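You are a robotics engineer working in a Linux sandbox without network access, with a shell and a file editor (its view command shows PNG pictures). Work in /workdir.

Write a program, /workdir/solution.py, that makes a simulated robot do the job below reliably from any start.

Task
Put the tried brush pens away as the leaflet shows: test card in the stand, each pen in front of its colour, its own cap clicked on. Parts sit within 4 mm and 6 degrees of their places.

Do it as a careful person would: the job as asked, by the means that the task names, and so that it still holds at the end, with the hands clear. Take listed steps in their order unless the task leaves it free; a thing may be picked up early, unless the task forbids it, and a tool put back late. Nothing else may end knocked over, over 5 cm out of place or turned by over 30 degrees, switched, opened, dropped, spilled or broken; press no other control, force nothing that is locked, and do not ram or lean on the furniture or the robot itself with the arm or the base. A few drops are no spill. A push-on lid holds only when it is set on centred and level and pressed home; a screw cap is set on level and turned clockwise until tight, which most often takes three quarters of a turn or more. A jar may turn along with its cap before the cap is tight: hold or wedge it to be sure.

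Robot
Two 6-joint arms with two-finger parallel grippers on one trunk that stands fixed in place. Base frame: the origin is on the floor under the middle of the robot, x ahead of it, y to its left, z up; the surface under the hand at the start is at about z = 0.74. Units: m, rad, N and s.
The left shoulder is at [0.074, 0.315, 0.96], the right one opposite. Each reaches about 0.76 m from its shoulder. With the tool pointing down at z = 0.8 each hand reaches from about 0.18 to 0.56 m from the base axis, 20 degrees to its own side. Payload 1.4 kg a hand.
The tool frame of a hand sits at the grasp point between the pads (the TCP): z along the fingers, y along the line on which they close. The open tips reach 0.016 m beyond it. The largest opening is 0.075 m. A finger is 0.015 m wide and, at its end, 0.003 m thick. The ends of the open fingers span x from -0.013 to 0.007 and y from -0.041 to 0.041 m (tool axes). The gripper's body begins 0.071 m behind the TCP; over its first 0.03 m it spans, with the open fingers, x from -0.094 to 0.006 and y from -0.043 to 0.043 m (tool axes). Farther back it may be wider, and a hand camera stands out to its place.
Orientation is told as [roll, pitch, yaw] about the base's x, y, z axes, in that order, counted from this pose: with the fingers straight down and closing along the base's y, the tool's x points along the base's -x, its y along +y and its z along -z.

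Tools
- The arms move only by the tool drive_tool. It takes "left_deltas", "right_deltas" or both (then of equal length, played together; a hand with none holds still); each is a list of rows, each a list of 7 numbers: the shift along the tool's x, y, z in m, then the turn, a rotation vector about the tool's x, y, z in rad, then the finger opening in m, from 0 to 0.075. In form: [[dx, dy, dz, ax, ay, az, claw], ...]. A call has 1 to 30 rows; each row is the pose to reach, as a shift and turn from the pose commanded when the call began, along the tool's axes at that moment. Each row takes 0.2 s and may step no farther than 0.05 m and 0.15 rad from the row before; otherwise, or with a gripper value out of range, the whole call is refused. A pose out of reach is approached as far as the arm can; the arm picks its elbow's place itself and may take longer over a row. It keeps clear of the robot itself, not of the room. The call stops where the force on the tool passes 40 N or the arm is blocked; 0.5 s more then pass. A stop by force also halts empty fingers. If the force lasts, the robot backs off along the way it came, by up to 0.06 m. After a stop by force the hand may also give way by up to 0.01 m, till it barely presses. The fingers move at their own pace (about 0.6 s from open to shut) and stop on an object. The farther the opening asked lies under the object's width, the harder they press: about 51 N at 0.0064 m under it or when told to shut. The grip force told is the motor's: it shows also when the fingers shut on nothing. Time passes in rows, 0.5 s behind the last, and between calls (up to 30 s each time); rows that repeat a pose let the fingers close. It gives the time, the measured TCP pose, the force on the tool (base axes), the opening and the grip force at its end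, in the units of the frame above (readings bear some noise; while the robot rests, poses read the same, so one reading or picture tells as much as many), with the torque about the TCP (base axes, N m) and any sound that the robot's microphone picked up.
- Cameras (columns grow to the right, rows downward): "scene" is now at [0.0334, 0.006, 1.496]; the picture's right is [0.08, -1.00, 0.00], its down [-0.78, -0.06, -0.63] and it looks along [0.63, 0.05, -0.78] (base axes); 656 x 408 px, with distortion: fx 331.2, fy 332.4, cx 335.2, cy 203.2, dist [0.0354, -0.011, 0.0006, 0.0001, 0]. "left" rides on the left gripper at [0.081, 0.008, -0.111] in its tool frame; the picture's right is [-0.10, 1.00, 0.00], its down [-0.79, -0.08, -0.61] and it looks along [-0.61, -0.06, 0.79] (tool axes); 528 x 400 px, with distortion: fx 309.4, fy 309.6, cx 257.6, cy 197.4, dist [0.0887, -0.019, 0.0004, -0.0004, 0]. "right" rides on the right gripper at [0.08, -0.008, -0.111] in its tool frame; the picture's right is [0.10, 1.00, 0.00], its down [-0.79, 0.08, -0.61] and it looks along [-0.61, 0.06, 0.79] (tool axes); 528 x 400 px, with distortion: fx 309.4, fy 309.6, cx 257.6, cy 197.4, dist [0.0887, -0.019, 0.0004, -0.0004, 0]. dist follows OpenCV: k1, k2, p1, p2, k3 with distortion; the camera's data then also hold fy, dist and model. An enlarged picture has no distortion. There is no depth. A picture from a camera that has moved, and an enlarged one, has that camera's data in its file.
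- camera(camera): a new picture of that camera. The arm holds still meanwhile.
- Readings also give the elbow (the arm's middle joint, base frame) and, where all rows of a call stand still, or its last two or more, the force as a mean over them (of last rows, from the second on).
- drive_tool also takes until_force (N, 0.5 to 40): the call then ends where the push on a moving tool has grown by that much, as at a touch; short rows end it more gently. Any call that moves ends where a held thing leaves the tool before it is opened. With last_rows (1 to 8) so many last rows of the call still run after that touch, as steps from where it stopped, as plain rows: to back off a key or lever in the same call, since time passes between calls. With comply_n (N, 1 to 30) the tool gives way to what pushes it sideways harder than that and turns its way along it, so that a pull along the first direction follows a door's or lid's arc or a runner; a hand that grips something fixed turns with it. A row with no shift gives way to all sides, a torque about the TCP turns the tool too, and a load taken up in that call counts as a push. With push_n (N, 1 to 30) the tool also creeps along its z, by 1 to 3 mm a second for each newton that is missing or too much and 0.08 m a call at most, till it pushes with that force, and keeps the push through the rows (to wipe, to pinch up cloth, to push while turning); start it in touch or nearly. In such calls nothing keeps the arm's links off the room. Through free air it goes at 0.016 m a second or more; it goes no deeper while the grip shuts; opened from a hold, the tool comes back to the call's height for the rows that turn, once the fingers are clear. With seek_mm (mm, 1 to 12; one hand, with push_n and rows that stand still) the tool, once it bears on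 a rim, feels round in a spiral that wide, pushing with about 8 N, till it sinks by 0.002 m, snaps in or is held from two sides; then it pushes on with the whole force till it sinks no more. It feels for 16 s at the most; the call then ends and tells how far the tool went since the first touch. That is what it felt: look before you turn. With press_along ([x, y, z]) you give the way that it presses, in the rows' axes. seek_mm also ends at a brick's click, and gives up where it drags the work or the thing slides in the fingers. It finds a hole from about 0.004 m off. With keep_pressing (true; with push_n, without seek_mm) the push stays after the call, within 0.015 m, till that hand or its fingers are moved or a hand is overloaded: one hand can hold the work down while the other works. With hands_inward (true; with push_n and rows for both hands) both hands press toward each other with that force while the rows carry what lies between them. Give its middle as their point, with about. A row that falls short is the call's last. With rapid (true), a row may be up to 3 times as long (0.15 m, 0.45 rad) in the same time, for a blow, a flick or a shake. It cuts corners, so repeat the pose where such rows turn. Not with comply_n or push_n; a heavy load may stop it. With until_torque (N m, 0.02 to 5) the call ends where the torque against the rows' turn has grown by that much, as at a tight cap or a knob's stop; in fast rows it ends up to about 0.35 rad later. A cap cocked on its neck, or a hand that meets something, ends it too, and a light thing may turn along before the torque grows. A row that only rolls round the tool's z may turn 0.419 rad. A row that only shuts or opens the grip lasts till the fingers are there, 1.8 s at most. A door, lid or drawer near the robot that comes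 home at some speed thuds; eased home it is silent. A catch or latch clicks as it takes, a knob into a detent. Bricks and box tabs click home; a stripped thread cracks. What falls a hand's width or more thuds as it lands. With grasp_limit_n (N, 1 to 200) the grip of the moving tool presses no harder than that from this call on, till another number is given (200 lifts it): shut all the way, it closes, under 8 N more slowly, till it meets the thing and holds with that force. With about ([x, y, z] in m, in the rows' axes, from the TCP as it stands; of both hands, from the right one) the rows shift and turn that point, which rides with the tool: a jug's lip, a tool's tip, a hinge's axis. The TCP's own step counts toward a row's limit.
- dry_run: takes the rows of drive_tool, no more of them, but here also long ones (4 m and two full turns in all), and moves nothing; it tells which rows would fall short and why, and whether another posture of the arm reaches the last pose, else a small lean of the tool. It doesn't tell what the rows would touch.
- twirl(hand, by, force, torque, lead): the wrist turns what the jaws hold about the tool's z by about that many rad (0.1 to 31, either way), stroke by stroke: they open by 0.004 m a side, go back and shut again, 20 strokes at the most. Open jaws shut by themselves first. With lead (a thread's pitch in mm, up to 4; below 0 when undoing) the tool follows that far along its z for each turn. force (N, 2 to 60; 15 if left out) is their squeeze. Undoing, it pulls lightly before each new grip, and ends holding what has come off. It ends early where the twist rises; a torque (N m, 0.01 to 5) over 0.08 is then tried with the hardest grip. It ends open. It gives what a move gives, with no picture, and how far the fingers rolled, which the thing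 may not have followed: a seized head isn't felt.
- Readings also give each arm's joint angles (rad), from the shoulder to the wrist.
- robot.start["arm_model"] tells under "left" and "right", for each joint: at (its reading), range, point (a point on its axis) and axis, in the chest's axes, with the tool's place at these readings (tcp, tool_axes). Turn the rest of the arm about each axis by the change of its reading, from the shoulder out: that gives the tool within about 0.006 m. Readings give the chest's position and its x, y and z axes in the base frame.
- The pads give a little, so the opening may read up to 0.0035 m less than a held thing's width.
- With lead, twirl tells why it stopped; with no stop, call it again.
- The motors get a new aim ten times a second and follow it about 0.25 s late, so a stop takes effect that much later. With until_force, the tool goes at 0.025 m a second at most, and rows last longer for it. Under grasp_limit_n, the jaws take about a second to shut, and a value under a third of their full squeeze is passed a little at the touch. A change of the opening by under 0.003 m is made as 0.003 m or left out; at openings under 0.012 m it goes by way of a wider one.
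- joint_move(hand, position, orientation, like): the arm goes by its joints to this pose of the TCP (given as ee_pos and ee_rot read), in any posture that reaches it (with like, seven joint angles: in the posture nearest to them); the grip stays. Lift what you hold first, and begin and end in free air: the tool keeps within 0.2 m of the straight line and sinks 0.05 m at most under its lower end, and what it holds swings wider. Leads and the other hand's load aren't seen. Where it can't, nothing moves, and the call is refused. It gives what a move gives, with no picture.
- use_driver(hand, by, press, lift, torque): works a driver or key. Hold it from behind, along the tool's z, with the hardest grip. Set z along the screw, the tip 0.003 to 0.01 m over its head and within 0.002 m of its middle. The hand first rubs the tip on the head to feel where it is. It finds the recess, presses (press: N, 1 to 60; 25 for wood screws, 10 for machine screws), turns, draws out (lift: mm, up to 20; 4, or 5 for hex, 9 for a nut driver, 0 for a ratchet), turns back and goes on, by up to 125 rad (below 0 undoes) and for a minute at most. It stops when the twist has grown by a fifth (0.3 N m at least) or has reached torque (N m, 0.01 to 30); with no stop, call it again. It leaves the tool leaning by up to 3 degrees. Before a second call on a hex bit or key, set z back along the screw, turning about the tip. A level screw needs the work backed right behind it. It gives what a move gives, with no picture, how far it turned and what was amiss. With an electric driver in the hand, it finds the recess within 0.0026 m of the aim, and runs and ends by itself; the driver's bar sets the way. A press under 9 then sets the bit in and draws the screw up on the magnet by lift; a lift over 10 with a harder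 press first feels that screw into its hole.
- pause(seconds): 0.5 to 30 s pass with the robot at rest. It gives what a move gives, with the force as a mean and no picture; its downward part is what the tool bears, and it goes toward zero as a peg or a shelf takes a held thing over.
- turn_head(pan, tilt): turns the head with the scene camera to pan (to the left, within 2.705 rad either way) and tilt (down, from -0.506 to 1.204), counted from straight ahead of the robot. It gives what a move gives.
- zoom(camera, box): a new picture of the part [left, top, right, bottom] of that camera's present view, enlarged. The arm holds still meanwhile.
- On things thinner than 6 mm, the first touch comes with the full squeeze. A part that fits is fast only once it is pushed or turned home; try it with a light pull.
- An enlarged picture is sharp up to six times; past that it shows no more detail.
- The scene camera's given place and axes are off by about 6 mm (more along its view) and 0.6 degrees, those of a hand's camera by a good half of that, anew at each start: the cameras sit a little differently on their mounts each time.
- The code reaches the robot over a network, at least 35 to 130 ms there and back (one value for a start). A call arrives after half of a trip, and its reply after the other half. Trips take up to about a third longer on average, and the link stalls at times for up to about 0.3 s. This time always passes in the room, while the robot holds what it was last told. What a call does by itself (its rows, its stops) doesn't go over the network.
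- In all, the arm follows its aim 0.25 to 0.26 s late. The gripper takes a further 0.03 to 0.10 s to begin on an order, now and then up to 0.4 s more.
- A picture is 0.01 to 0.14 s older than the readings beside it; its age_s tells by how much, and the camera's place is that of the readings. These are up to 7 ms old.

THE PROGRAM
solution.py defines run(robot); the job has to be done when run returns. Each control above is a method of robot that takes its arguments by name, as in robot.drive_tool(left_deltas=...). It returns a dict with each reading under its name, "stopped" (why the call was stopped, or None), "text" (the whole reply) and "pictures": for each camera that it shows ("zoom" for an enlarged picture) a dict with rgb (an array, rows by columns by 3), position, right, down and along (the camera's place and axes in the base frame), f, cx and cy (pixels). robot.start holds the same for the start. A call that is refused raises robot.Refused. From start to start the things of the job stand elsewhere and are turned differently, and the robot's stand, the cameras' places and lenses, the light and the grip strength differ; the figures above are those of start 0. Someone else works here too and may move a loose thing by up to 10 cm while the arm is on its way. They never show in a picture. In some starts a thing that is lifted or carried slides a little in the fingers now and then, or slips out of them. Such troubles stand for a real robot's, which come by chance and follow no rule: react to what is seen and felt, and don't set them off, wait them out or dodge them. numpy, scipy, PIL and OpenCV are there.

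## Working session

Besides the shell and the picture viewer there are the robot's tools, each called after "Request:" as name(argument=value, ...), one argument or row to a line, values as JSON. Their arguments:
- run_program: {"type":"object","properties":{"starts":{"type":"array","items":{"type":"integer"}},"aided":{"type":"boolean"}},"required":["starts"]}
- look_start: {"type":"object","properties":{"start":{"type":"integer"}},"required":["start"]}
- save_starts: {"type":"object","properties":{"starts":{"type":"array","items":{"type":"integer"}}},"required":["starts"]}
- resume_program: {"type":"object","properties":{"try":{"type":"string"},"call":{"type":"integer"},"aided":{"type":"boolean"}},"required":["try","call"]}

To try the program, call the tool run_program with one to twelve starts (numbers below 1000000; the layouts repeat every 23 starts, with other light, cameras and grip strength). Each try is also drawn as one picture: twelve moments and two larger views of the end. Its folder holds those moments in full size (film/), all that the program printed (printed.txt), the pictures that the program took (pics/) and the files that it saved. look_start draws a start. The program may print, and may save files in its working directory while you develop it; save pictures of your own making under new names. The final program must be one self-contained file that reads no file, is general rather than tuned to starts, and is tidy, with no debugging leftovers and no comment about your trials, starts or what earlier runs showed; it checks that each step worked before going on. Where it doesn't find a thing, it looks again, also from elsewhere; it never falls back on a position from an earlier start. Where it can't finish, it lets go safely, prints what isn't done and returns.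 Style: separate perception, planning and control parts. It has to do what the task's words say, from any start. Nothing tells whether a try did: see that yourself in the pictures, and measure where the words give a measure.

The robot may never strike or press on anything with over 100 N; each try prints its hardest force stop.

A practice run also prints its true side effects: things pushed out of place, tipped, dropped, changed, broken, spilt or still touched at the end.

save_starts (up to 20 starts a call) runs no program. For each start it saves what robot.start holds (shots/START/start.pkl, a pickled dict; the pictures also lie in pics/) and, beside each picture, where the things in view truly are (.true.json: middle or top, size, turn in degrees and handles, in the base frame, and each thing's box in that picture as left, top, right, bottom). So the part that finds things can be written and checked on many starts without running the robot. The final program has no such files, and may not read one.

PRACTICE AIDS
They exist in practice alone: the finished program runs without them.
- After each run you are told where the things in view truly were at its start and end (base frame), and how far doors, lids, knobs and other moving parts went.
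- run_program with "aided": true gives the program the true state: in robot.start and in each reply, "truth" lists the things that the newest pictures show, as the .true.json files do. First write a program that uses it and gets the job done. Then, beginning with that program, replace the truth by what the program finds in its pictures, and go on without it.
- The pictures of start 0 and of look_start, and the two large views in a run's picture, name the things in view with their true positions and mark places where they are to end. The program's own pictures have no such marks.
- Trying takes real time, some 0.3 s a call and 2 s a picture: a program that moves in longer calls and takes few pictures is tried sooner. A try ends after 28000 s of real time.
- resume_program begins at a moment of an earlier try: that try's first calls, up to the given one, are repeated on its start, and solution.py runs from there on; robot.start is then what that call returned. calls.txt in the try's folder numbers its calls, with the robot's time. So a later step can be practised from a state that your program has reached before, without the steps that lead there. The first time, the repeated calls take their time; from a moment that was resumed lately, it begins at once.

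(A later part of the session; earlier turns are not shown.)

View /tmp/m.png

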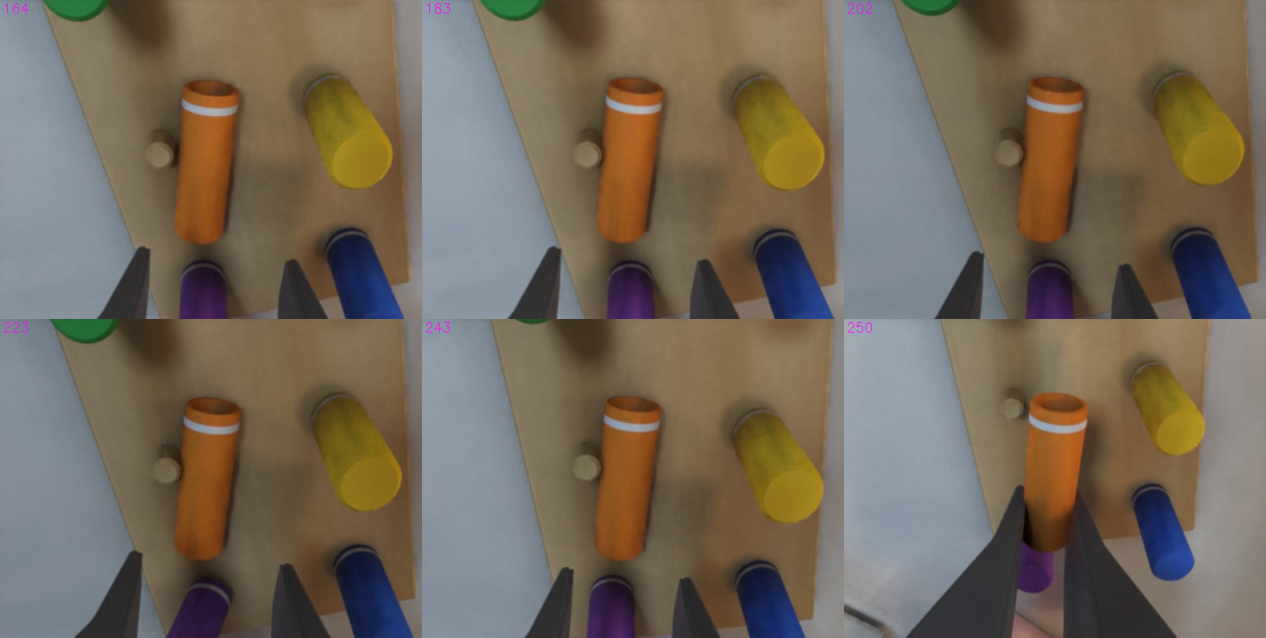

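```bash
cd /workdir && ls && wc -l parts/*.py && cat build.sh && cat parts/00_base.py parts/10_shapes.py
```

```text
V0.pkl
__pycache__
build.sh
e1.py
e2.py
e3.py
e4.py
e5.py
e6.py
e7.py
e8.py
e9.py
fitm.py
fitm2.py
g0.py
g1.py
geo.py
geo2.py
hull.py
k0.py
lag.py
lib.py
mock.py
mont.py
parts
pics
runs
sfm.py
shots
sim.py
solution.py
src
stands0.json
start0
t1.py
t10.py
t11.py
t12.py
t13.py
t14.py
t2.py
t3.py
t4.py
t5.py
t6.py
t7.py
t8.py
t9.py
t9b.py
tr.py
   294 parts/00_base.py
   169 parts/10_shapes.py
   363 parts/20_vision.py
   320 parts/25_things.py
   110 parts/30_paths.py
   235 parts/35_plans.py
   186 parts/40_control.py
   244 parts/50_setup.py
   274 parts/60_job.py
  2195 total
#!/bin/bash
# build.sh [experiment.py] [watchdog seconds]: dev build; build.sh final: the plain program (lines ending in #D dropped)
cd /workdir
if [ "$1" = final ]; then cat parts/*.py | grep -v '#D$' > solution.py; else
{ cat parts/*.py; sed "s/WATCH/${2:-1500}/" src/dev.py; [ -n "$1" ] && cat $1; } > solution.py; fi
python3 -m py_compile solution.py
"""Put the brush pens away: card into the stand, pens into their holes, caps on.

The file has five parts: geometry, perception, planning, control and the job.
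The world frame is the base frame as the head camera sees it, levelled on the stand.
"""
import functools
import itertools
import math

import cv2
import numpy as np
from scipy.optimize import least_squares
from scipy.sparse.csgraph import dijkstra
from scipy.spatial import ConvexHull
from scipy.spatial.transform import Rotation

# =============================================================================
# Geometry: the parts, rigid motions and the arms
# =============================================================================

HANDS = ("left", "right")
UP = np.array([0.0, 0.0, 1.0])
TABLE_Z = 0.74
STAND_Z = 0.78

# The stand's frame lies on its top, in the middle of the row of holes.
HOLES = np.array([[0.0, 0.042 * (2.5 - i), 0.0] for i in range(6)])
HOLE_RADIUS = 0.0073
SLOT_X, SLOT_WIDTH, SLOT_LENGTH = 0.0457, 0.004, 0.252
STAND_FRONT, STAND_BACK, STAND_LENGTH = -0.0251, 0.0606, 0.276

CARD_LENGTH, CARD_HEIGHT, CARD_THICKNESS = 0.250, 0.124, 0.003


class Setback(Exception):
    """A step did not work out; it may be tried again."""


def unit(v):
    v = np.asarray(v, float)
    return v / np.maximum(np.linalg.norm(v, axis=-1, keepdims=True), 1e-12)


def norm(v):
    return np.linalg.norm(v, axis=-1)


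def dot(a, b):
    return (np.asarray(a) * np.asarray(b)).sum(-1)


def across(v, axis):
    """The part of v that is square to a unit axis."""
    return v - dot(v, axis)[..., None] * axis


def rotation(v):
    v = np.array(v, float)
    return Rotation.from_rotvec(v.reshape(-1, 3)).as_matrix().reshape(v.shape + (3,))


def turn_of(matrix):
    return Rotation.from_matrix(matrix.reshape(-1, 3, 3)).as_rotvec().reshape(matrix.shape[:-1])


def about(axis, angle):
    """Rotations about the x (0), y (1) or z (2) axis."""
    angle = np.asarray(angle, float)
    i, j = (axis + 1) % 3, (axis + 2) % 3
    matrix = np.zeros(angle.shape + (3, 3))
    matrix[..., axis, axis] = 1.0
    matrix[..., i, i] = matrix[..., j, j] = np.cos(angle)
    matrix[..., j, i] = np.sin(angle)
    matrix[..., i, j] = -np.sin(angle)
    return matrix


def turn_between(a, b):
    """The least rotation that takes the direction a to b."""
    axis = np.cross(a, b)
    return rotation(unit(axis) * math.atan2(norm(axis), dot(a, b)))


def pose(matrix=np.eye(3), position=(0.0, 0.0, 0.0)):
    matrix, position = np.asarray(matrix), np.asarray(position)
    result = np.zeros(np.broadcast_shapes(matrix.shape[:-2], position.shape[:-1]) + (4, 4))
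    result[..., :3, :3], result[..., :3, 3], result[..., 3, 3] = matrix, position, 1.0
    return result


def axes(x, y, z):
    return np.stack(np.broadcast_arrays(x, y, z), axis=-1)


def upright_on(z, position):
    """A pose with the given z axis."""
    z = unit(z)
    x = unit(across(np.eye(3)[np.argmin(abs(z))], z))
    return pose(axes(x, np.cross(z, x), z), position)


def inverse(frame):
    back = np.swapaxes(frame[..., :3, :3], -1, -2)
    return pose(back, -(back @ frame[..., :3, 3:])[..., 0])


def place(frame, points):
    """Points (n by 3) of a frame, or of many frames, in the frame's parent."""
    points = np.asarray(points, float)
    if points.ndim == 1:
        return frame[..., :3, :3] @ points + frame[..., :3, 3]
    return points @ np.swapaxes(frame[..., :3, :3], -1, -2) + frame[..., None, :3, 3]


def shifted(frame, offset):
    return pose(frame[..., :3, :3], frame[..., :3, 3] + offset)


def nudge(x):
    """The pose made of a shift x[:3] and a rotation vector x[3:]."""
    return pose(rotation(x[..., 3:]), x[..., :3])


def gap(a, b):
    """Shift and turn from pose a to pose b, in their parent's axes."""
    turn = turn_of(b[..., :3, :3] @ np.swapaxes(a[..., :3, :3], -1, -2))
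    return np.concatenate([b[..., :3, 3] - a[..., :3, 3], turn], axis=-1)


def between(a, b, share):
    step = gap(a, b) * np.asarray(share)[..., None]
    return pose(rotation(step[..., 3:]) @ a[:3, :3], a[:3, 3] + step[..., :3])


def squared_up(frame):
    u, _, vt = np.linalg.svd(frame[:3, :3])
    return pose(u @ vt, frame[:3, 3])


TOOL_DOWN = np.diag([-1.0, 1.0, -1.0])
TOOL_AHEAD = np.array([[0.0, 0.0, 1.0], [0.0, 1.0, 0.0], [-1.0, 0.0, 0.0]])


def pointing(position, yaw, pitch, roll=0.0):
    """A tool pose from its heading, its dip below the level and its roll."""
    return pose(about(2, yaw) @ about(1, pitch) @ about(0, roll) @ TOOL_AHEAD, position)


def reported_pose(reply, hand):
    matrix = Rotation.from_euler("xyz", reply[hand + "_ee_rot"]).as_matrix()
    return pose(matrix @ TOOL_DOWN, reply[hand + "_ee_pos"])


def picture_pose(picture):
    return squared_up(pose(axes(picture["right"], picture["down"], picture["along"]),
                           picture["position"]))


class Arm:
    """Kinematics of an arm, as read and as it truly stands.

    Joints: yaw, shoulder, elbow, wrist pitch, wrist yaw, roll. The errors are those of
    the base (6), the joints' zeros (6), their sag per N m (6) and the camera's mount (6).
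    """

    JOINT_AXES = (2, 1, 1, 1, 2, 0)
    LINKS = np.array([[0, 0, 0], [0.02, 0, 0], [0, 0, 0.264], [0.245, 0, 0.06],
                      [0.074, 0, 0], [0, 0, 0]])
    FLANGE = np.array([0.1663, 0.0, -0.044])
    STRAIGHT_ELBOW = math.atan2(0.06, 0.245)
    LOW = np.array([-2.2, -1.536, STRAIGHT_ELBOW + 0.09, -1.536, -1.536, -2.059])
    HIGH = np.array([2.2, 2.059, 3.054, 1.536, 1.536, 2.059])
    MASSES = np.array([1.47, 0.98, 0.47, 0.4, 0.7])
    USUAL_ERRORS = np.r_[np.zeros(12), 0, 0.001, 0.0003, 0.0085, 0.0095, 0.009, np.zeros(6)]
    STIFFNESS = np.array([350.0, 350.0, 350.0, 13.0, 14.0, 15.0])
    PLAY = np.array([0.0, 0.0, 0.0, 0.0025, 0.0025, 0.0025])
    ERROR_SPREAD = np.r_[[0.01] * 3, [0.015] * 3, 0.02, 0.02, 0.02, 0.05, 0.05, 0.05,
                         1e-6, 0.0004, 0.0006, 0.002, 0.003, 0.002, [0.002] * 3, [0.005] * 3]

    def __init__(self, hand):
        self.hand = hand
        self.side = 1.0 if hand == "left" else -1.0
        self.origin = np.array([0.06, 0.3 * self.side, 0.96])
        self.errors = self.USUAL_ERRORS.copy()
        side = self.side
        self.given_mount = squared_up(pose(
            [[-0.0976 * side, -0.7869, -0.6094], [0.9952, -0.0773 * side, -0.0597 * side],
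             [0.0, -0.6123, 0.7906]], [0.0805, 0.0077 * side, -0.1104]))

    # ---- as read

    def chain(self, q):
        """Each link's rotation and joint point from the arm's origin, and the tool's pose."""
        q = np.asarray(q, float) - [0, 0, math.pi / 2, 0, 0, 0]
        matrix, point = np.eye(3), np.zeros(q.shape[:-1] + (3,))
        matrices, points = [], []
        for i, axis in enumerate(self.JOINT_AXES):
            point = point + matrix @ self.LINKS[i]
            matrix = matrix @ about(axis, q[..., i])
            matrices.append(matrix)
            points.append(point)
        tool = pose(matrix @ TOOL_AHEAD, point + matrix @ self.FLANGE)
        return np.stack(matrices, -3), np.stack(points, -2), tool

    def joint_axes(self, matrices):
        return np.stack([matrices[..., i, :, a] for i, a in enumerate(self.JOINT_AXES)], -2)

    def read_pose(self, q):
        return shifted(self.chain(q)[2], self.origin)

    def jacobian(self, q, point=(0.0, 0.0, 0.0)):
        """How a point of the tool shifts and turns with each joint (6 by 6)."""
        matrices, points, tool = self.chain(q)
        directions = self.joint_axes(matrices)
        return np.hstack([np.cross(directions, place(tool, point) - points), directions]).T

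    def joints_in(self, reply):
        """The joint angles of a reply, sharpened with its finer tool pose."""
        j, side = reply[self.hand + "_joint angles"], self.side
        q = np.array([-side * j[0], j[1], j[3], j[4], side * (j[5] - math.pi / 2), -side * j[6]])
        weights = np.array([3.0, 3.0, 3.0, 1.0, 1.0, 1.0])
        miss = weights * gap(self.read_pose(q), reported_pose(reply, self.hand))
        matrix = weights[:, None] * self.jacobian(q)
        return q + np.linalg.solve(matrix.T @ matrix + np.eye(6), matrix.T @ miss)

    def joint_list(self, q):
        """Joint angles in the robot's own order and signs."""
        side = self.side
        return [float(v) for v in (-side * q[0], q[1], 0.0, q[2], q[3],
                                   math.pi / 2 + side * q[4], -side * q[5])]

    def inverse_kinematics(self, tool):
        """Joints for tool poses given from the arm's origin, and the reach left over."""
        x, z = tool[..., :3, 0], tool[..., :3, 2]
        wrist = tool[..., :3, 3] - self.FLANGE[0] * z + self.FLANGE[2] * x
        yaw = np.arctan2(wrist[..., 1], wrist[..., 0])
        c, s = np.cos(yaw), np.sin(yaw)
        wrist_yaw = np.arcsin(np.clip(z[..., 1] * c - z[..., 0] * s, -1, 1))
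        dip = np.arctan2(-z[..., 2], z[..., 0] * c + z[..., 1] * s)
        back = np.stack([np.sin(dip) * c, np.sin(dip) * s, np.cos(dip)], -1)
        roll = np.arctan2(dot(x, np.cross(back, z)), -dot(x, back))
        out = norm(wrist[..., :2]) - self.LINKS[1, 0] - self.LINKS[4, 0] * np.cos(dip)
        rise = wrist[..., 2] + self.LINKS[4, 0] * np.sin(dip)
        upper, fore, span = norm(self.LINKS[2]), norm(self.LINKS[3]), np.hypot(out, rise)
        bend = np.arccos(np.clip((span ** 2 - upper ** 2 - fore ** 2) / (2 * upper * fore), -1, 1))
        shoulder = np.arctan2(out, rise) - np.arctan2(fore * np.sin(bend), upper + fore * np.cos(bend))
        elbow = bend + self.STRAIGHT_ELBOW
        pitch = (dip - shoulder - elbow + 1.5 * math.pi) % (2 * math.pi) - math.pi
        return np.stack([yaw, shoulder, elbow, pitch, wrist_yaw, roll], -1), upper + fore - span

    # ---- as it truly stands

    def weight_torques(self, q):
        matrices, points, tool = self.chain(q)
        middles = np.concatenate([(points[..., 1:4, :] + points[..., 2:5, :]) / 2, points[..., 4:5, :],
                                  place(tool, [[-0.035, 0.0, -0.09]])], -2)
        weights = 9.81 * np.cumsum(self.MASSES[::-1])[::-1]
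        moments = 9.81 * np.flip(np.cumsum(np.flip(middles * self.MASSES[:, None], -2), -2), -2)
        levers = moments - weights[:, None] * points[..., 1:, :]
        torques = dot(np.cross(levers, -UP), self.joint_axes(matrices)[..., 1:, :])
        return np.concatenate([np.zeros(torques.shape[:-1] + (1,)), torques], -1)

    def slip(self, q):
        """How far each joint truly stands beyond its reading."""
        torques = self.weight_torques(q)
        return self.errors[6:12] + self.errors[12:18] * torques + self.PLAY * np.tanh(torques / 0.1)

    @property
    def base(self):
        return shifted(nudge(self.errors[:6]), self.origin)

    @property
    def mount(self):
        return self.given_mount @ nudge(self.errors[18:])

    def tool(self, q):
        return self.base @ self.chain(q + self.slip(q))[2]

    def camera(self, q):
        return self.tool(q) @ self.mount

    def strain(self, q, point, force):
        """How far beyond q the joints must be told to go for a point of the tool to push."""
        return (force @ self.jacobian(q, point)[:3]) * (1 / self.STIFFNESS + self.USUAL_ERRORS[12:18])

    def solve(self, tool):
        """The readings at which the tool truly has a pose, and how much room is left.

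        The room is the least distance to a joint's end in rad; it is negative out of reach.
        """
        true, spare = self.inverse_kinematics(inverse(self.base) @ tool)
        q = true - self.slip(true)
        room = np.minimum(np.minimum(q, true) - self.LOW, self.HIGH - np.maximum(q, true)).min(-1)
        return q, np.where(spare > 0, room, np.minimum(room, 10 * spare))


# ---- shapes, for hiding things in pictures and for keeping clear of them

SIDES = 10


def hull(corners):
    """The planes round some corners, as SIDES rows of normal and offset."""
    planes = np.unique(ConvexHull(corners).equations.round(5), axis=0)
    return planes[np.arange(max(SIDES, len(planes))) % len(planes)]


def box_corners(low, high):
    return np.array(list(itertools.product(*zip(low, high))), float)


def chain_of_balls(start, end, radius, spacing):
    """Rows of centre and radius along a line."""
    count = max(2, int(math.ceil(norm(np.subtract(end, start)) / spacing)) + 1)
    return np.c_[np.linspace(start, end, count), np.full(count, radius)]


class Shape:
    """Convex solids, with balls and points that sample them."""

    def __init__(self, solids=(), balls=()):
        self.solids = np.reshape(solids, (-1, SIDES, 4))
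        self.balls = np.reshape(balls, (-1, 4))

    def __add__(self, other):
        return Shape(np.concatenate([self.solids, other.solids]), np.vstack([self.balls, other.balls]))

    def at(self, frame):
        normals = self.solids[..., :3] @ frame[:3, :3].T
        offsets = self.solids[..., 3] - normals @ frame[:3, 3]
        return Shape(np.concatenate([normals, offsets[..., None]], -1),
                     np.c_[place(frame, self.balls[:, :3]), self.balls[:, 3]])

    def distance(self, points):
        """A lower bound of each point's distance to the solids; negative inside."""
        flat = points.reshape(-1, 3).T.astype(np.float32)
        nearest = np.full(flat.shape[1], 1.0, np.float32)
        for planes in self.solids.astype(np.float32):
            np.minimum(nearest, (planes[:, :3] @ flat + planes[:, 3:]).max(0), out=nearest)
        return nearest.reshape(points.shape[:-1])

    def near(self, points, reach):
        """What lies within reach of the box round some points."""
        low, high = points.min(0), points.max(0)
        outside = np.maximum(np.maximum(low - self.balls[:, :3], self.balls[:, :3] - high), 0)
        nearest = (np.minimum(self.solids[..., :3] * low, self.solids[..., :3] * high).sum(-1)
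                   + self.solids[..., 3]).max(-1)
        return Shape(self.solids[nearest < reach], self.balls[norm(outside) < reach + self.balls[:, 3]])

    def clearance(self, frames, obstacles, reach=0.03):
        """The gap to the obstacles with this shape at each frame; true up to the reach."""
        flat = frames.reshape(-1, 4, 4)
        gaps = np.full(len(flat), reach)
        for first in range(0, len(flat), 64):
            some = flat[first:first + 64]
            points = place(some, self.balls[:, :3])
            close = obstacles.near(points.reshape(-1, 3), reach + self.balls[:, 3].max())
            out = (close.distance(points) - self.balls[:, 3]).min(1)
            back = self.distance(place(inverse(some), close.balls[:, :3])) - close.balls[:, 3]
            gaps[first:first + 64] = np.minimum(out, back.min(1, initial=reach))
        return gaps.reshape(frames.shape[:-2])

    def hides(self, eye, points, margin=0.0):
        """Which points the solids, grown by a margin, hide from the eye."""
        hidden = np.zeros(len(points), bool)
        for planes in self.solids:
            start = planes[:, :3] @ eye + planes[:, 3] - margin
            if start.max() < 0:
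                continue
            slope = (points - eye) @ planes[:, :3].T
            cross = -start / np.where(abs(slope) < 1e-9, 1e-9, slope)
            enter = np.where(slope < -1e-9, cross, 0.0).max(1)
            leave = np.where(slope >= -1e-9, cross, 1.0).min(1)
            hidden |= enter < np.minimum(leave, 1.0)
        return hidden


def block(low, high, spacing=0.015):
    """A box, sampled along its edges."""
    corners = box_corners(low, high)
    edges = [chain_of_balls(a, b, 0.0, spacing) for a, b in itertools.combinations(corners, 2)
             if np.count_nonzero(a - b) == 1]
    return Shape(hull(corners), np.unique(np.vstack(edges).round(5), axis=0))


def rod(start, end, radius):
    """A cylinder with flat ends."""
    length = norm(np.subtract(end, start))
    angles = np.arange(SIDES - 2) * 2 * math.pi / (SIDES - 2)
    ring = np.c_[np.cos(angles), np.sin(angles), 0 * angles]
    planes = np.vstack([np.c_[ring, np.full(len(ring), -radius)], [0, 0, -1, 0], [0, 0, 1, -length]])
    inset = min(radius, length / 2)
    balls = [chain_of_balls([0, 0, inset], [0, 0, length - inset], radius, max(radius, 0.007))]
    balls += [np.c_[ring * radius + [0, 0, z], 0 * angles] for z in (0.0, length)]
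    return Shape(planes, np.vstack(balls)).at(upright_on(np.subtract(end, start), start))


FINGER_REACH = 0.012


@functools.lru_cache(maxsize=None)
def fingers_of(millimetres):
    tip = np.array([[x, y, FINGER_REACH] for y in (0.0, 0.003) for x in (0.008, -0.012)])
    root = np.array([[x, y, -0.055] for y in (0.0, 0.030) for x in (0.014, -0.094)])
    solids, points = [], []
    for side in (1.0, -1.0):
        near, far = ((corners + [0, millimetres / 2000, 0]) * [1, side, 1] for corners in (tip, root))
        solids.append(hull(np.vstack([near, far])))
        for share in (0.0, 0.1, 0.22, 0.4, 0.7):
            a, b, c, d = near + share * (far - near)
            points += [a, b, c, d, (c + d) / 2]
    return Shape(solids, np.c_[points, np.zeros(len(points))])


def fingers(opening):
    """The two fingers in the tool frame."""
    return fingers_of(round(opening * 1000))


@functools.lru_cache(maxsize=None)
def gripper_body_of(half_width):
    return (block([-0.094, -half_width, -0.092], [0.014, half_width, -0.055], 0.06)
            + block([0.074, -0.024, -0.138], [0.106, 0.024, -0.106], 0.05)
            + Shape(hull(box_corners([-0.014, -0.014, -0.134], [0.074, 0.014, -0.118])),
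                    chain_of_balls([0.0, 0, -0.126], [0.07, 0, -0.126], 0.012, 0.025))
            + Shape(rod([-0.044, 0, -0.092], [-0.044, 0, -0.17], 0.036).solids,
                    chain_of_balls([-0.044, 0, -0.11], [-0.044, 0, -0.17], 0.036, 0.03)))


def gripper_body(opening):
    """Body, camera and motor in the tool frame."""
    return gripper_body_of(round(max(0.05, opening / 2 + 0.034), 3))


def gripper(opening):
    return fingers(opening) + gripper_body(opening)


LINK_RADII = np.array([0.05, 0.04, 0.048])


def link_ends(arm, q):
    """Start and end of the upper arm, the forearm and the wrist."""
    points = place(arm.base, arm.chain(q + arm.slip(q))[1])
    return points[..., 1:4, :], points[..., 2:5, :]


def arm_shape(arm, q, opening):
    shape = gripper(opening).at(arm.tool(q))
    for start, end, radius in zip(*link_ends(arm, q), LINK_RADII):
        beyond = 0.7 * radius * unit(end - start)
        shape = shape + Shape(rod(start - beyond, end + beyond, radius).solids)
    return shape


def link_clearance(arm, q, obstacles):
    """The gap from the forearm and wrist to the obstacles' solids."""
    starts, ends = link_ends(arm, q)
    shares = np.linspace(0, 1, 7)[:, None]
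    fore = starts[..., 1:2, :] + shares * (ends - starts)[..., 1:2, :]
    points = np.concatenate([fore, ends[..., 2:3, :]], -2)
    radii = np.r_[[LINK_RADII[1]] * 6, [LINK_RADII[2]] * 2]
    return (obstacles.near(points.reshape(-1, 3), 0.09).distance(points) - radii).min(-1)
```

```bash
cd /workdir && cat parts/30_paths.py parts/35_plans.py
```

```text
# =============================================================================
# Planning
# =============================================================================

FREE_GAP = 0.022
ROOM = (Shape(hull(box_corners([-0.5, -1.5, 0.5], [1.5, 1.5, TABLE_Z])))
        + Shape(hull(box_corners([-0.3, -0.19, 0.6], [0.11, 0.19, 1.8])))
        + Shape(hull(box_corners([-0.5, 0.76, 0.5], [1.5, 1.5, 2.0])))
        + Shape(hull(box_corners([-0.5, -1.5, 0.5], [1.5, -0.76, 2.0]))))


def clearance(arm, q, shape, obstacles, reach=0.03):
    """The gap from an arm, with a shape on its tool, to the obstacles."""
    return np.minimum(shape.clearance(arm.tool(q), obstacles, reach), link_clearance(arm, q, obstacles))


def travel_between(a, b):
    """About how far the gripper's parts move between two tool poses."""
    step = gap(a, b)
    return norm(step[..., :3]) + 0.12 * norm(step[..., 3:])


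def joint_distance(a, b):
    return norm((a - b) * [0.45, 0.45, 0.4, 0.24, 0.17, 0.1])


def find_path(arm, start, goal, shape, obstacles, random):
    """Joint waypoints from start to goal that keep clear, less so near a tight end."""
    ends = arm.tool(np.array([start, goal]))
    end_gaps = clearance(arm, np.array([start, goal]), shape, obstacles)

    def is_clear(q):
        away = travel_between(ends[:, None], arm.tool(q))
        wanted = np.minimum((end_gaps[:, None] + 0.25 * away).min(0), FREE_GAP)
        return clearance(arm, q, shape, obstacles) > wanted - 0.002

    def passes(a, b):
        return is_clear(np.linspace(a, b, 3 + int(joint_distance(a, b) / 0.012))).all()

    if passes(start, goal):
        return [start, goal]
    backed = [shifted(end, up * UP - back * end[:3, 2]) for end in ends
              for up in (0.0, 0.03, 0.07, 0.14) for back in (0.0, 0.04, 0.1) if up + back > 0]
    vias, room = arm.solve(np.array(backed))
    drawn = start + random.random((120, 1)) * (goal - start) + random.normal(0, 0.3, (120, 6))
    drawn = np.clip(drawn - [0, 0.15, 0, 0, 0, 0], Arm.LOW + 0.12, Arm.HIGH - 0.12)
    nodes = np.vstack([vias[room > 0.03], drawn])
    nodes = np.vstack([start, goal, nodes[is_clear(nodes)][:70]])
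    lengths, proven = joint_distance(nodes[:, None], nodes) + 0.05, set()
    for _ in range(400):
        before = dijkstra(lengths, indices=0, return_predecessors=True)[1]
        if before[1] < 0:
            break
        route = [1]
        for _ in nodes:
            if route[0] != 0:
                route.insert(0, before[route[0]])
        for a, b in zip(route, route[1:]):
            if (a, b) not in proven and not passes(nodes[a], nodes[b]):
                lengths[a, b] = lengths[b, a] = np.inf
                break
            proven.add((a, b))
        else:
            return list(nodes[route])
    raise Setback("no clear way for the %s hand" % arm.hand)


def looking_at(arm, target, eyes, rolls, rise):
    """Tool poses that put the hand's camera at the eyes, with the target `rise` rad above
    the picture's middle, where the fingers don't hide it."""
    sight = target - eyes
    yaw, dip = np.arctan2(sight[:, 1], sight[:, 0]), np.arctan2(-sight[:, 2], norm(sight[:, :2]))
    level = about(2, yaw) @ about(1, dip) @ about(0, rolls) @ axes([0, 1, 0], [0, 0, 1], [1, 0, 0])
    return pose(level @ about(0, -rise), eyes) @ inverse(arm.mount)


def viewpoints(arm, lens, points, shape, obstacles, random, distances, least_gap, count=1500):
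    """Joints at which the hand's camera sees all the points, clear of the obstacles."""
    target = points.mean(0)
    bearing = math.atan2(*(arm.origin - target)[1::-1]) + random.uniform(-1.4, 1.4, count)
    height = random.uniform(0.35, 1.5, count)
    toward = np.c_[np.cos(bearing) * np.cos(height), np.sin(bearing) * np.cos(height), np.sin(height)]
    eyes = target + toward * random.uniform(*distances, (count, 1))
    tools = looking_at(arm, target, eyes, random.uniform(-2.2, 2.2, count), random.uniform(0.0, 0.45, count))
    q, room = arm.solve(tools)
    q, tools = q[room > 0.12], tools[room > 0.12]
    pixels = project_with_lens(lens, place(inverse(tools @ arm.mount), points))
    size = np.array(lens["rgb"].shape[1::-1])
    inside = ((pixels > 25) & (pixels < size - 25)).all((1, 2))
    q, local = q[inside], place(inverse(tools[inside]), points)
    hidden = shape.hides(arm.mount[:3, 3], local.reshape(-1, 3), 0.004).reshape(local.shape[:2])
    q = q[~hidden.any(1)]
    return q[clearance(arm, q, shape, obstacles, least_gap + 0.005) > least_gap]


def most_telling(arm, taken, options, stand):
    """The option whose sighting of the stand adds most to those taken about the arm's errors."""
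    q, kept = np.vstack([np.reshape(taken, (-1, 6)), options]), arm.errors
    stands = inverse(arm.camera(q)) @ stand
    slopes = []
    for step in np.diag(Arm.ERROR_SPREAD) * 0.01:
        arm.errors = kept + step
        slopes.append(gap(stand, arm.camera(q) @ stands) / 0.01)
    arm.errors = kept
    slopes = np.stack(slopes, -1) / np.array([0.0006] * 3 + [0.003] * 3)[:, None]
    known, new = slopes[:len(taken)].reshape(-1, len(kept)), slopes[len(taken):]
    unknown = np.linalg.inv(np.eye(len(kept)) + known.T @ known)
    return int(np.argmax(np.linalg.slogdet(np.eye(6) + new @ unknown @ np.swapaxes(new, 1, 2))[1]))


# ---- grips, and the cheapest way from where a part is to where it belongs
#
# A grip is the pose of a part in the tool frame.

PAD = np.array([-0.002, 0.0, FINGER_REACH - 0.009])
STANDOFF, LIFT = 0.055, 0.045
HAND_OVER_COST, PUT_DOWN_COST = 1.0, 1.5


def backed(tools, distance):
    return shifted(tools, -distance * tools[..., :3, 2])


def shortfall(margin, least, enough):
    """0 for a margin that is enough, rising to 1 at the least, and infinite under that."""
    return np.where(margin < least, np.inf, np.clip((enough - margin) / (enough - least), 0, 1) ** 2)


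def work_cost(arm, tools, opening, obstacles, rise, squeeze=0.0):
    """How ill each tool pose suits for working, with a way back and a way up from it.

    The fingers may overlap the obstacles by the squeeze.
    """
    flat = tools.reshape(-1, 4, 4)
    q, room = arm.solve(flat)
    cost = shortfall(room, 0.03, 0.2)
    tips, body = fingers(opening), gripper_body(opening)

    def room_at(poses):
        return 0.5 * shortfall(arm.solve(poses)[1], 0.0, 0.1)

    def finger_cost(i):
        way = [backed(flat[i], back) for back in (0.0, 0.012, 0.028)] + [shifted(flat[i], 0.015 * UP)]
        gaps = np.min([tips.clearance(poses, obstacles, 0.004) for poses in way], axis=0)
        return shortfall(gaps, -squeeze, 0.004) + 1000 * np.maximum(-gaps, 0)

    for test in (lambda i: room_at(backed(flat[i], 0.6 * STANDOFF)) + room_at(shifted(flat[i], rise * UP)),
                 lambda i: shortfall(body.clearance(flat[i], obstacles, 0.014), 0.003, 0.014),
                 lambda i: shortfall(link_clearance(arm, q[i], obstacles), 0.005, 0.02),
                 finger_cost,
                 lambda i: shortfall(body.clearance(backed(flat[i], STANDOFF), obstacles, 0.01), 0.002, 0.01)):
        live = np.flatnonzero(np.isfinite(cost))
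        if len(live):
            cost[live] += test(live)
    return cost.reshape(tools.shape[:-2])


class Handling:
    """The grips that a kind of part allows, and which of them go together in a hand-over.

    The spins are the turns that leave the part the same; `entry` is how far it goes
    down into its place.
    """

    def __init__(self, kind, grips, spins, entry):
        self.kind, self.spins, self.entry = kind, spins, entry
        self.grips = grips[kind.shape.clearance(grips, gripper_body(0.03)) > 0.006]
        self.loose, self.wide = kind.width + 0.010, kind.width + 0.020

    def tools(self, frame, grips):
        """The tool pose for each grip and spin, with the part at a frame."""
        return frame @ self.spins @ inverse(grips)[..., None, :, :]

    def partner_costs(self, grip, others):
        """For each of the other grips and each spin, how ill it goes with a grip."""
        takers = self.tools(grip, others)
        cost = np.zeros(takers.shape[:2])
        for shape, least, enough in ((fingers(self.wide), 0.002, 0.008), (gripper(self.wide), 0.002, 0.012)):
            live = np.isfinite(cost)
            if live.any():
                cost[live] += 0.5 * shortfall(shape.clearance(takers[live], shape, enough), least, enough)
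        return cost + shortfall(-takers[..., 2, 2], -0.6, -0.2)

    def passes(self):
        """The cost of a hand-over from each grip to each other."""
        costs = np.full((len(self.grips),) * 2, np.inf)
        pads = place(inverse(self.grips), PAD)
        for i, grip in enumerate(self.grips):
            later = np.flatnonzero((np.arange(len(pads)) > i) & (norm(pads - pads[i]) > 0.018))
            costs[i, later] = HAND_OVER_COST + self.partner_costs(grip, self.grips[later]).min(1, initial=np.inf)
        return np.minimum(costs, costs.T)


def cylinder_handling(kind, stations, entry):
    angles = np.radians(np.arange(-165, 181, 15))
    grips = pose(about(1, angles), PAD)[:, None] @ pose(position=-np.outer(stations, UP))
    return Handling(kind, grips.reshape(-1, 4, 4), pose(about(2, angles)), entry)


HOLE_DEPTH = 0.029
HANDLINGS = {PEN: cylinder_handling(PEN, (0.012, 0.03, 0.045, 0.064, 0.082), HOLE_DEPTH),
             CAP: cylinder_handling(CAP, (0.008, 0.015, 0.0225, 0.03, 0.037), PEN.length - PEN.body)}


def flat_between_pads(kind, grip):
    """A grip as it is once the pads have squared the part."""
    pinched = place(inverse(grip), PAD) * ([0, 1, 1] if kind is CARD else UP)
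    turn = (turn_between(grip[:3, 0], np.array([0, np.sign(grip[1, 0]), 0])) if kind is CARD
            else turn_between(grip[:3, 2], unit(grip[:3, 2] * [1, 0, 1])))
    return pose(turn @ grip[:3, :3], place(grip, pinched) * [1, 0, 1]) @ pose(position=-pinched)


def nearest_tool(kind, frame, grip, tool):
    """Of the tool poses that hold a part at a frame with a grip, the one most like a pose."""
    if kind is CARD:
        return frame @ inverse(grip)
    options = frame @ pose(about(2, np.linspace(-math.pi, math.pi, 1440))) @ inverse(grip)
    return options[np.argmax((options[:, :3, :3] * tool[:3, :3]).sum((1, 2)))]


def free_spots(kind, stand, things):
    """Poses in which a pen or cap may be put down on the table, between the arms."""
    places = np.array([[max(stand[0, 3] - ahead, 0.3), y, TABLE_Z] for ahead in (0.26, 0.2, 0.14)
                       for y in np.arange(-0.18, 0.19, 0.045)])
    cramped = shortfall(things.distance(places + 0.003 * UP) - kind.length / 2, 0.015, 0.06)
    best = places[np.argmin(cramped + 3 * norm(places[:, :2] - [0.33, 0.0]))]
    spots = [levelled(upright_on(axis, best + kind.radius * UP - axis * kind.length / 2))
             for axis in about(2, np.arange(8) * math.pi / 4)[:, 0]]
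    return spots + [pose(position=best)] * (kind is CAP)


def levelled(frame):
    """A lying cylinder's frame, spun so that its y axis is level."""
    z = frame[:3, 2]
    if abs(z[2]) > 0.9:
        return frame
    x = unit(across(UP, z))
    return pose(axes(x, np.cross(z, x), z), frame[:3, 3])


class Plan:
    """What it costs to bring a part to its goal from each grip of each hand.

    The spots are poses in which the part may be put down, to be taken anew.
    """

    def __init__(self, arms, kind, goal, obstacles, spots=()):
        self.arms, self.goal, self.obstacles, self.spots = arms, goal, obstacles, spots
        self.handling = handling = HANDLINGS[kind]
        self.values = {name: self.mount_costs(name, handling.grips).min(1) for name in HANDS}
        stays = {name: np.reshape([self.stay_costs(name, spot, handling.grips).min(1) for spot in spots],
                                  (len(spots), len(handling.grips))) for name in HANDS}
        for _ in range(3):
            self.spot_values = PUT_DOWN_COST + np.min(
                [(stays[name] + self.values[name]).min(1) for name in HANDS], axis=0)
            self.values = {name: np.min([self.values[name], (handling.passes + self.values[other]).min(1),
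                                         (stays[name].T + self.spot_values).min(1, initial=np.inf)], axis=0)
                           for name, other in (HANDS, HANDS[::-1])}

    def mount_costs(self, name, grips):
        handling = self.handling
        tools = handling.tools(self.goal, grips)
        cost = work_cost(self.arms[name], tools, handling.loose, self.obstacles, handling.entry + 0.012)
        if handling.kind is CAP:
            low_grip = shortfall(place(inverse(grips), PAD)[..., 2:], 0.0, 0.03)
            cost += 0.4 * low_grip + 0.8 * shortfall(-tools[..., 2, 2], -0.05, 0.8)
        return cost

    def stay_costs(self, name, frame, grips, opening=None, back=0.0, squeeze=0.0):
        """The cost of each grip and spin on the part as it rests at a frame."""
        tools = backed(self.handling.tools(frame, grips), back)
        cost = shortfall(-abs(tools[..., 2, 1]), -0.45, 0.0)
        level = np.isfinite(cost)
        cost[level] += work_cost(self.arms[name], tools[level], opening or self.handling.wide, self.obstacles,
                                 LIFT, squeeze)
        return cost

    def best_pick(self, frame, joints):
        """How to take the part from a frame: cost, hand, tool pose and opening."""
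        handling, frame, choices = self.handling, levelled(frame), []
        for name in HANDS:
            useful = np.isfinite(self.values[name])
            for spare, back, extra in ((0.018, 0.0, 0.0), (0.011, 0.0, 0.3), (0.018, 0.003, 0.4),
                                       (0.011, 0.003, 0.7), (0.007, 0.003, 1.2)):
                opening = handling.kind.width + spare
                if useful.any() and not any(choice[0] < extra + self.values[name].min() for choice in choices):
                    tools = backed(handling.tools(frame, handling.grips[useful]), back)
                    cost = (self.stay_costs(name, frame, handling.grips[useful], opening, back, 0.003) + extra
                            + self.values[name][useful, None]
                            + 0.5 * joint_distance(self.arms[name].solve(tools)[0], joints[name]))
                    choices.append((cost.min(), name, tools.reshape(-1, 4, 4)[cost.argmin()], opening))
        return min(choices, key=lambda choice: choice[0], default=(np.inf, None, None, None))

    def next_steps(self, name, grip):
        """What a hand with a grip may do next, cheapest first: cost, step and its pose.

        The pose is the tool's for "mount" and "put down", and the other hand's grip
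        for "hand over".
        """
        handling, other = self.handling, HANDS[name == "left"]
        cost = self.mount_costs(name, grip)
        steps = [(cost.min(), "mount", handling.tools(self.goal, grip)[cost.argmin()])]
        for spot, value in zip(self.spots, self.spot_values):
            cost = self.stay_costs(name, spot, grip) + value
            steps.append((cost.min(), "put down", handling.tools(spot, grip)[cost.argmin()]))
        useful = np.flatnonzero(self.values[other] + HAND_OVER_COST < steps[0][0])
        costs = handling.partner_costs(grip, handling.grips[useful]).min(1, initial=np.inf)
        steps += [(HAND_OVER_COST + cost + self.values[other][i], "hand over", handling.grips[i])
                  for i, cost in zip(useful, costs)]
        return sorted((step for step in steps if np.isfinite(step[0])), key=lambda step: step[0])


def find_meeting(giver, taker, handling, grip, new_grip, middle, obstacles, random, count=6000):
    """Joints for both arms at which a part may pass from a grip to a new one; or None."""
    fits = handling.partner_costs(grip, new_grip[None])[0]
    spins = np.flatnonzero(fits < fits.min() + 0.3)
    if not len(spins):
        return None
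    spins = random.choice(spins, count)
    relative = handling.tools(grip, new_grip)[spins]
    first = pointing(np.zeros(3), giver.side * random.uniform(-2.2, 0.4, count), random.uniform(-0.4, 1.7, count),
                     random.uniform(-2.0, 2.0, count))
    first = shifted(first, middle + random.uniform(-1, 1, (count, 3)) * [0.05, 0.08, 0.05]
                    - place(first, relative[0, :3, 3] / 2))
    second = first @ relative
    cost = fits[spins] + norm(first[:, :3, 3] - middle)
    for arm, tools in ((giver, first), (taker, second)):
        room = np.minimum(arm.solve(tools)[1], arm.solve(backed(tools, STANDOFF))[1])
        cost += shortfall(room, 0.1, 0.45)
    shape, best = gripper(handling.wide), (np.inf, None)
    for i in np.argsort(cost)[:min(40, np.isfinite(cost).sum())]:
        joints = giver.solve(first[i])[0], taker.solve(second[i])[0]
        total = cost[i] + shortfall(handling.kind.shape.clearance(first[i] @ grip, obstacles), 0.015, 0.03)
        for arm, q, partner, partner_q in ((giver, joints[0], taker, joints[1]), (taker, joints[1], giver, joints[0])):
            way = arm.solve(backed(arm.tool(q), np.array([[0.0], [0.015], [0.03], [STANDOFF]])))[0]
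            opposite = arm_shape(partner, partner_q, handling.wide)
            total += (shortfall(clearance(arm, way, shape, obstacles).min(), 0.015, 0.03)
                      + shortfall(link_clearance(arm, way, opposite).min(), 0.02, 0.06)
                      + shortfall(shape.clearance(arm.tool(way[1:]), opposite).min(), 0.002, 0.008))
        if total < best[0]:
            best = (total, joints)
    return best[1]
```

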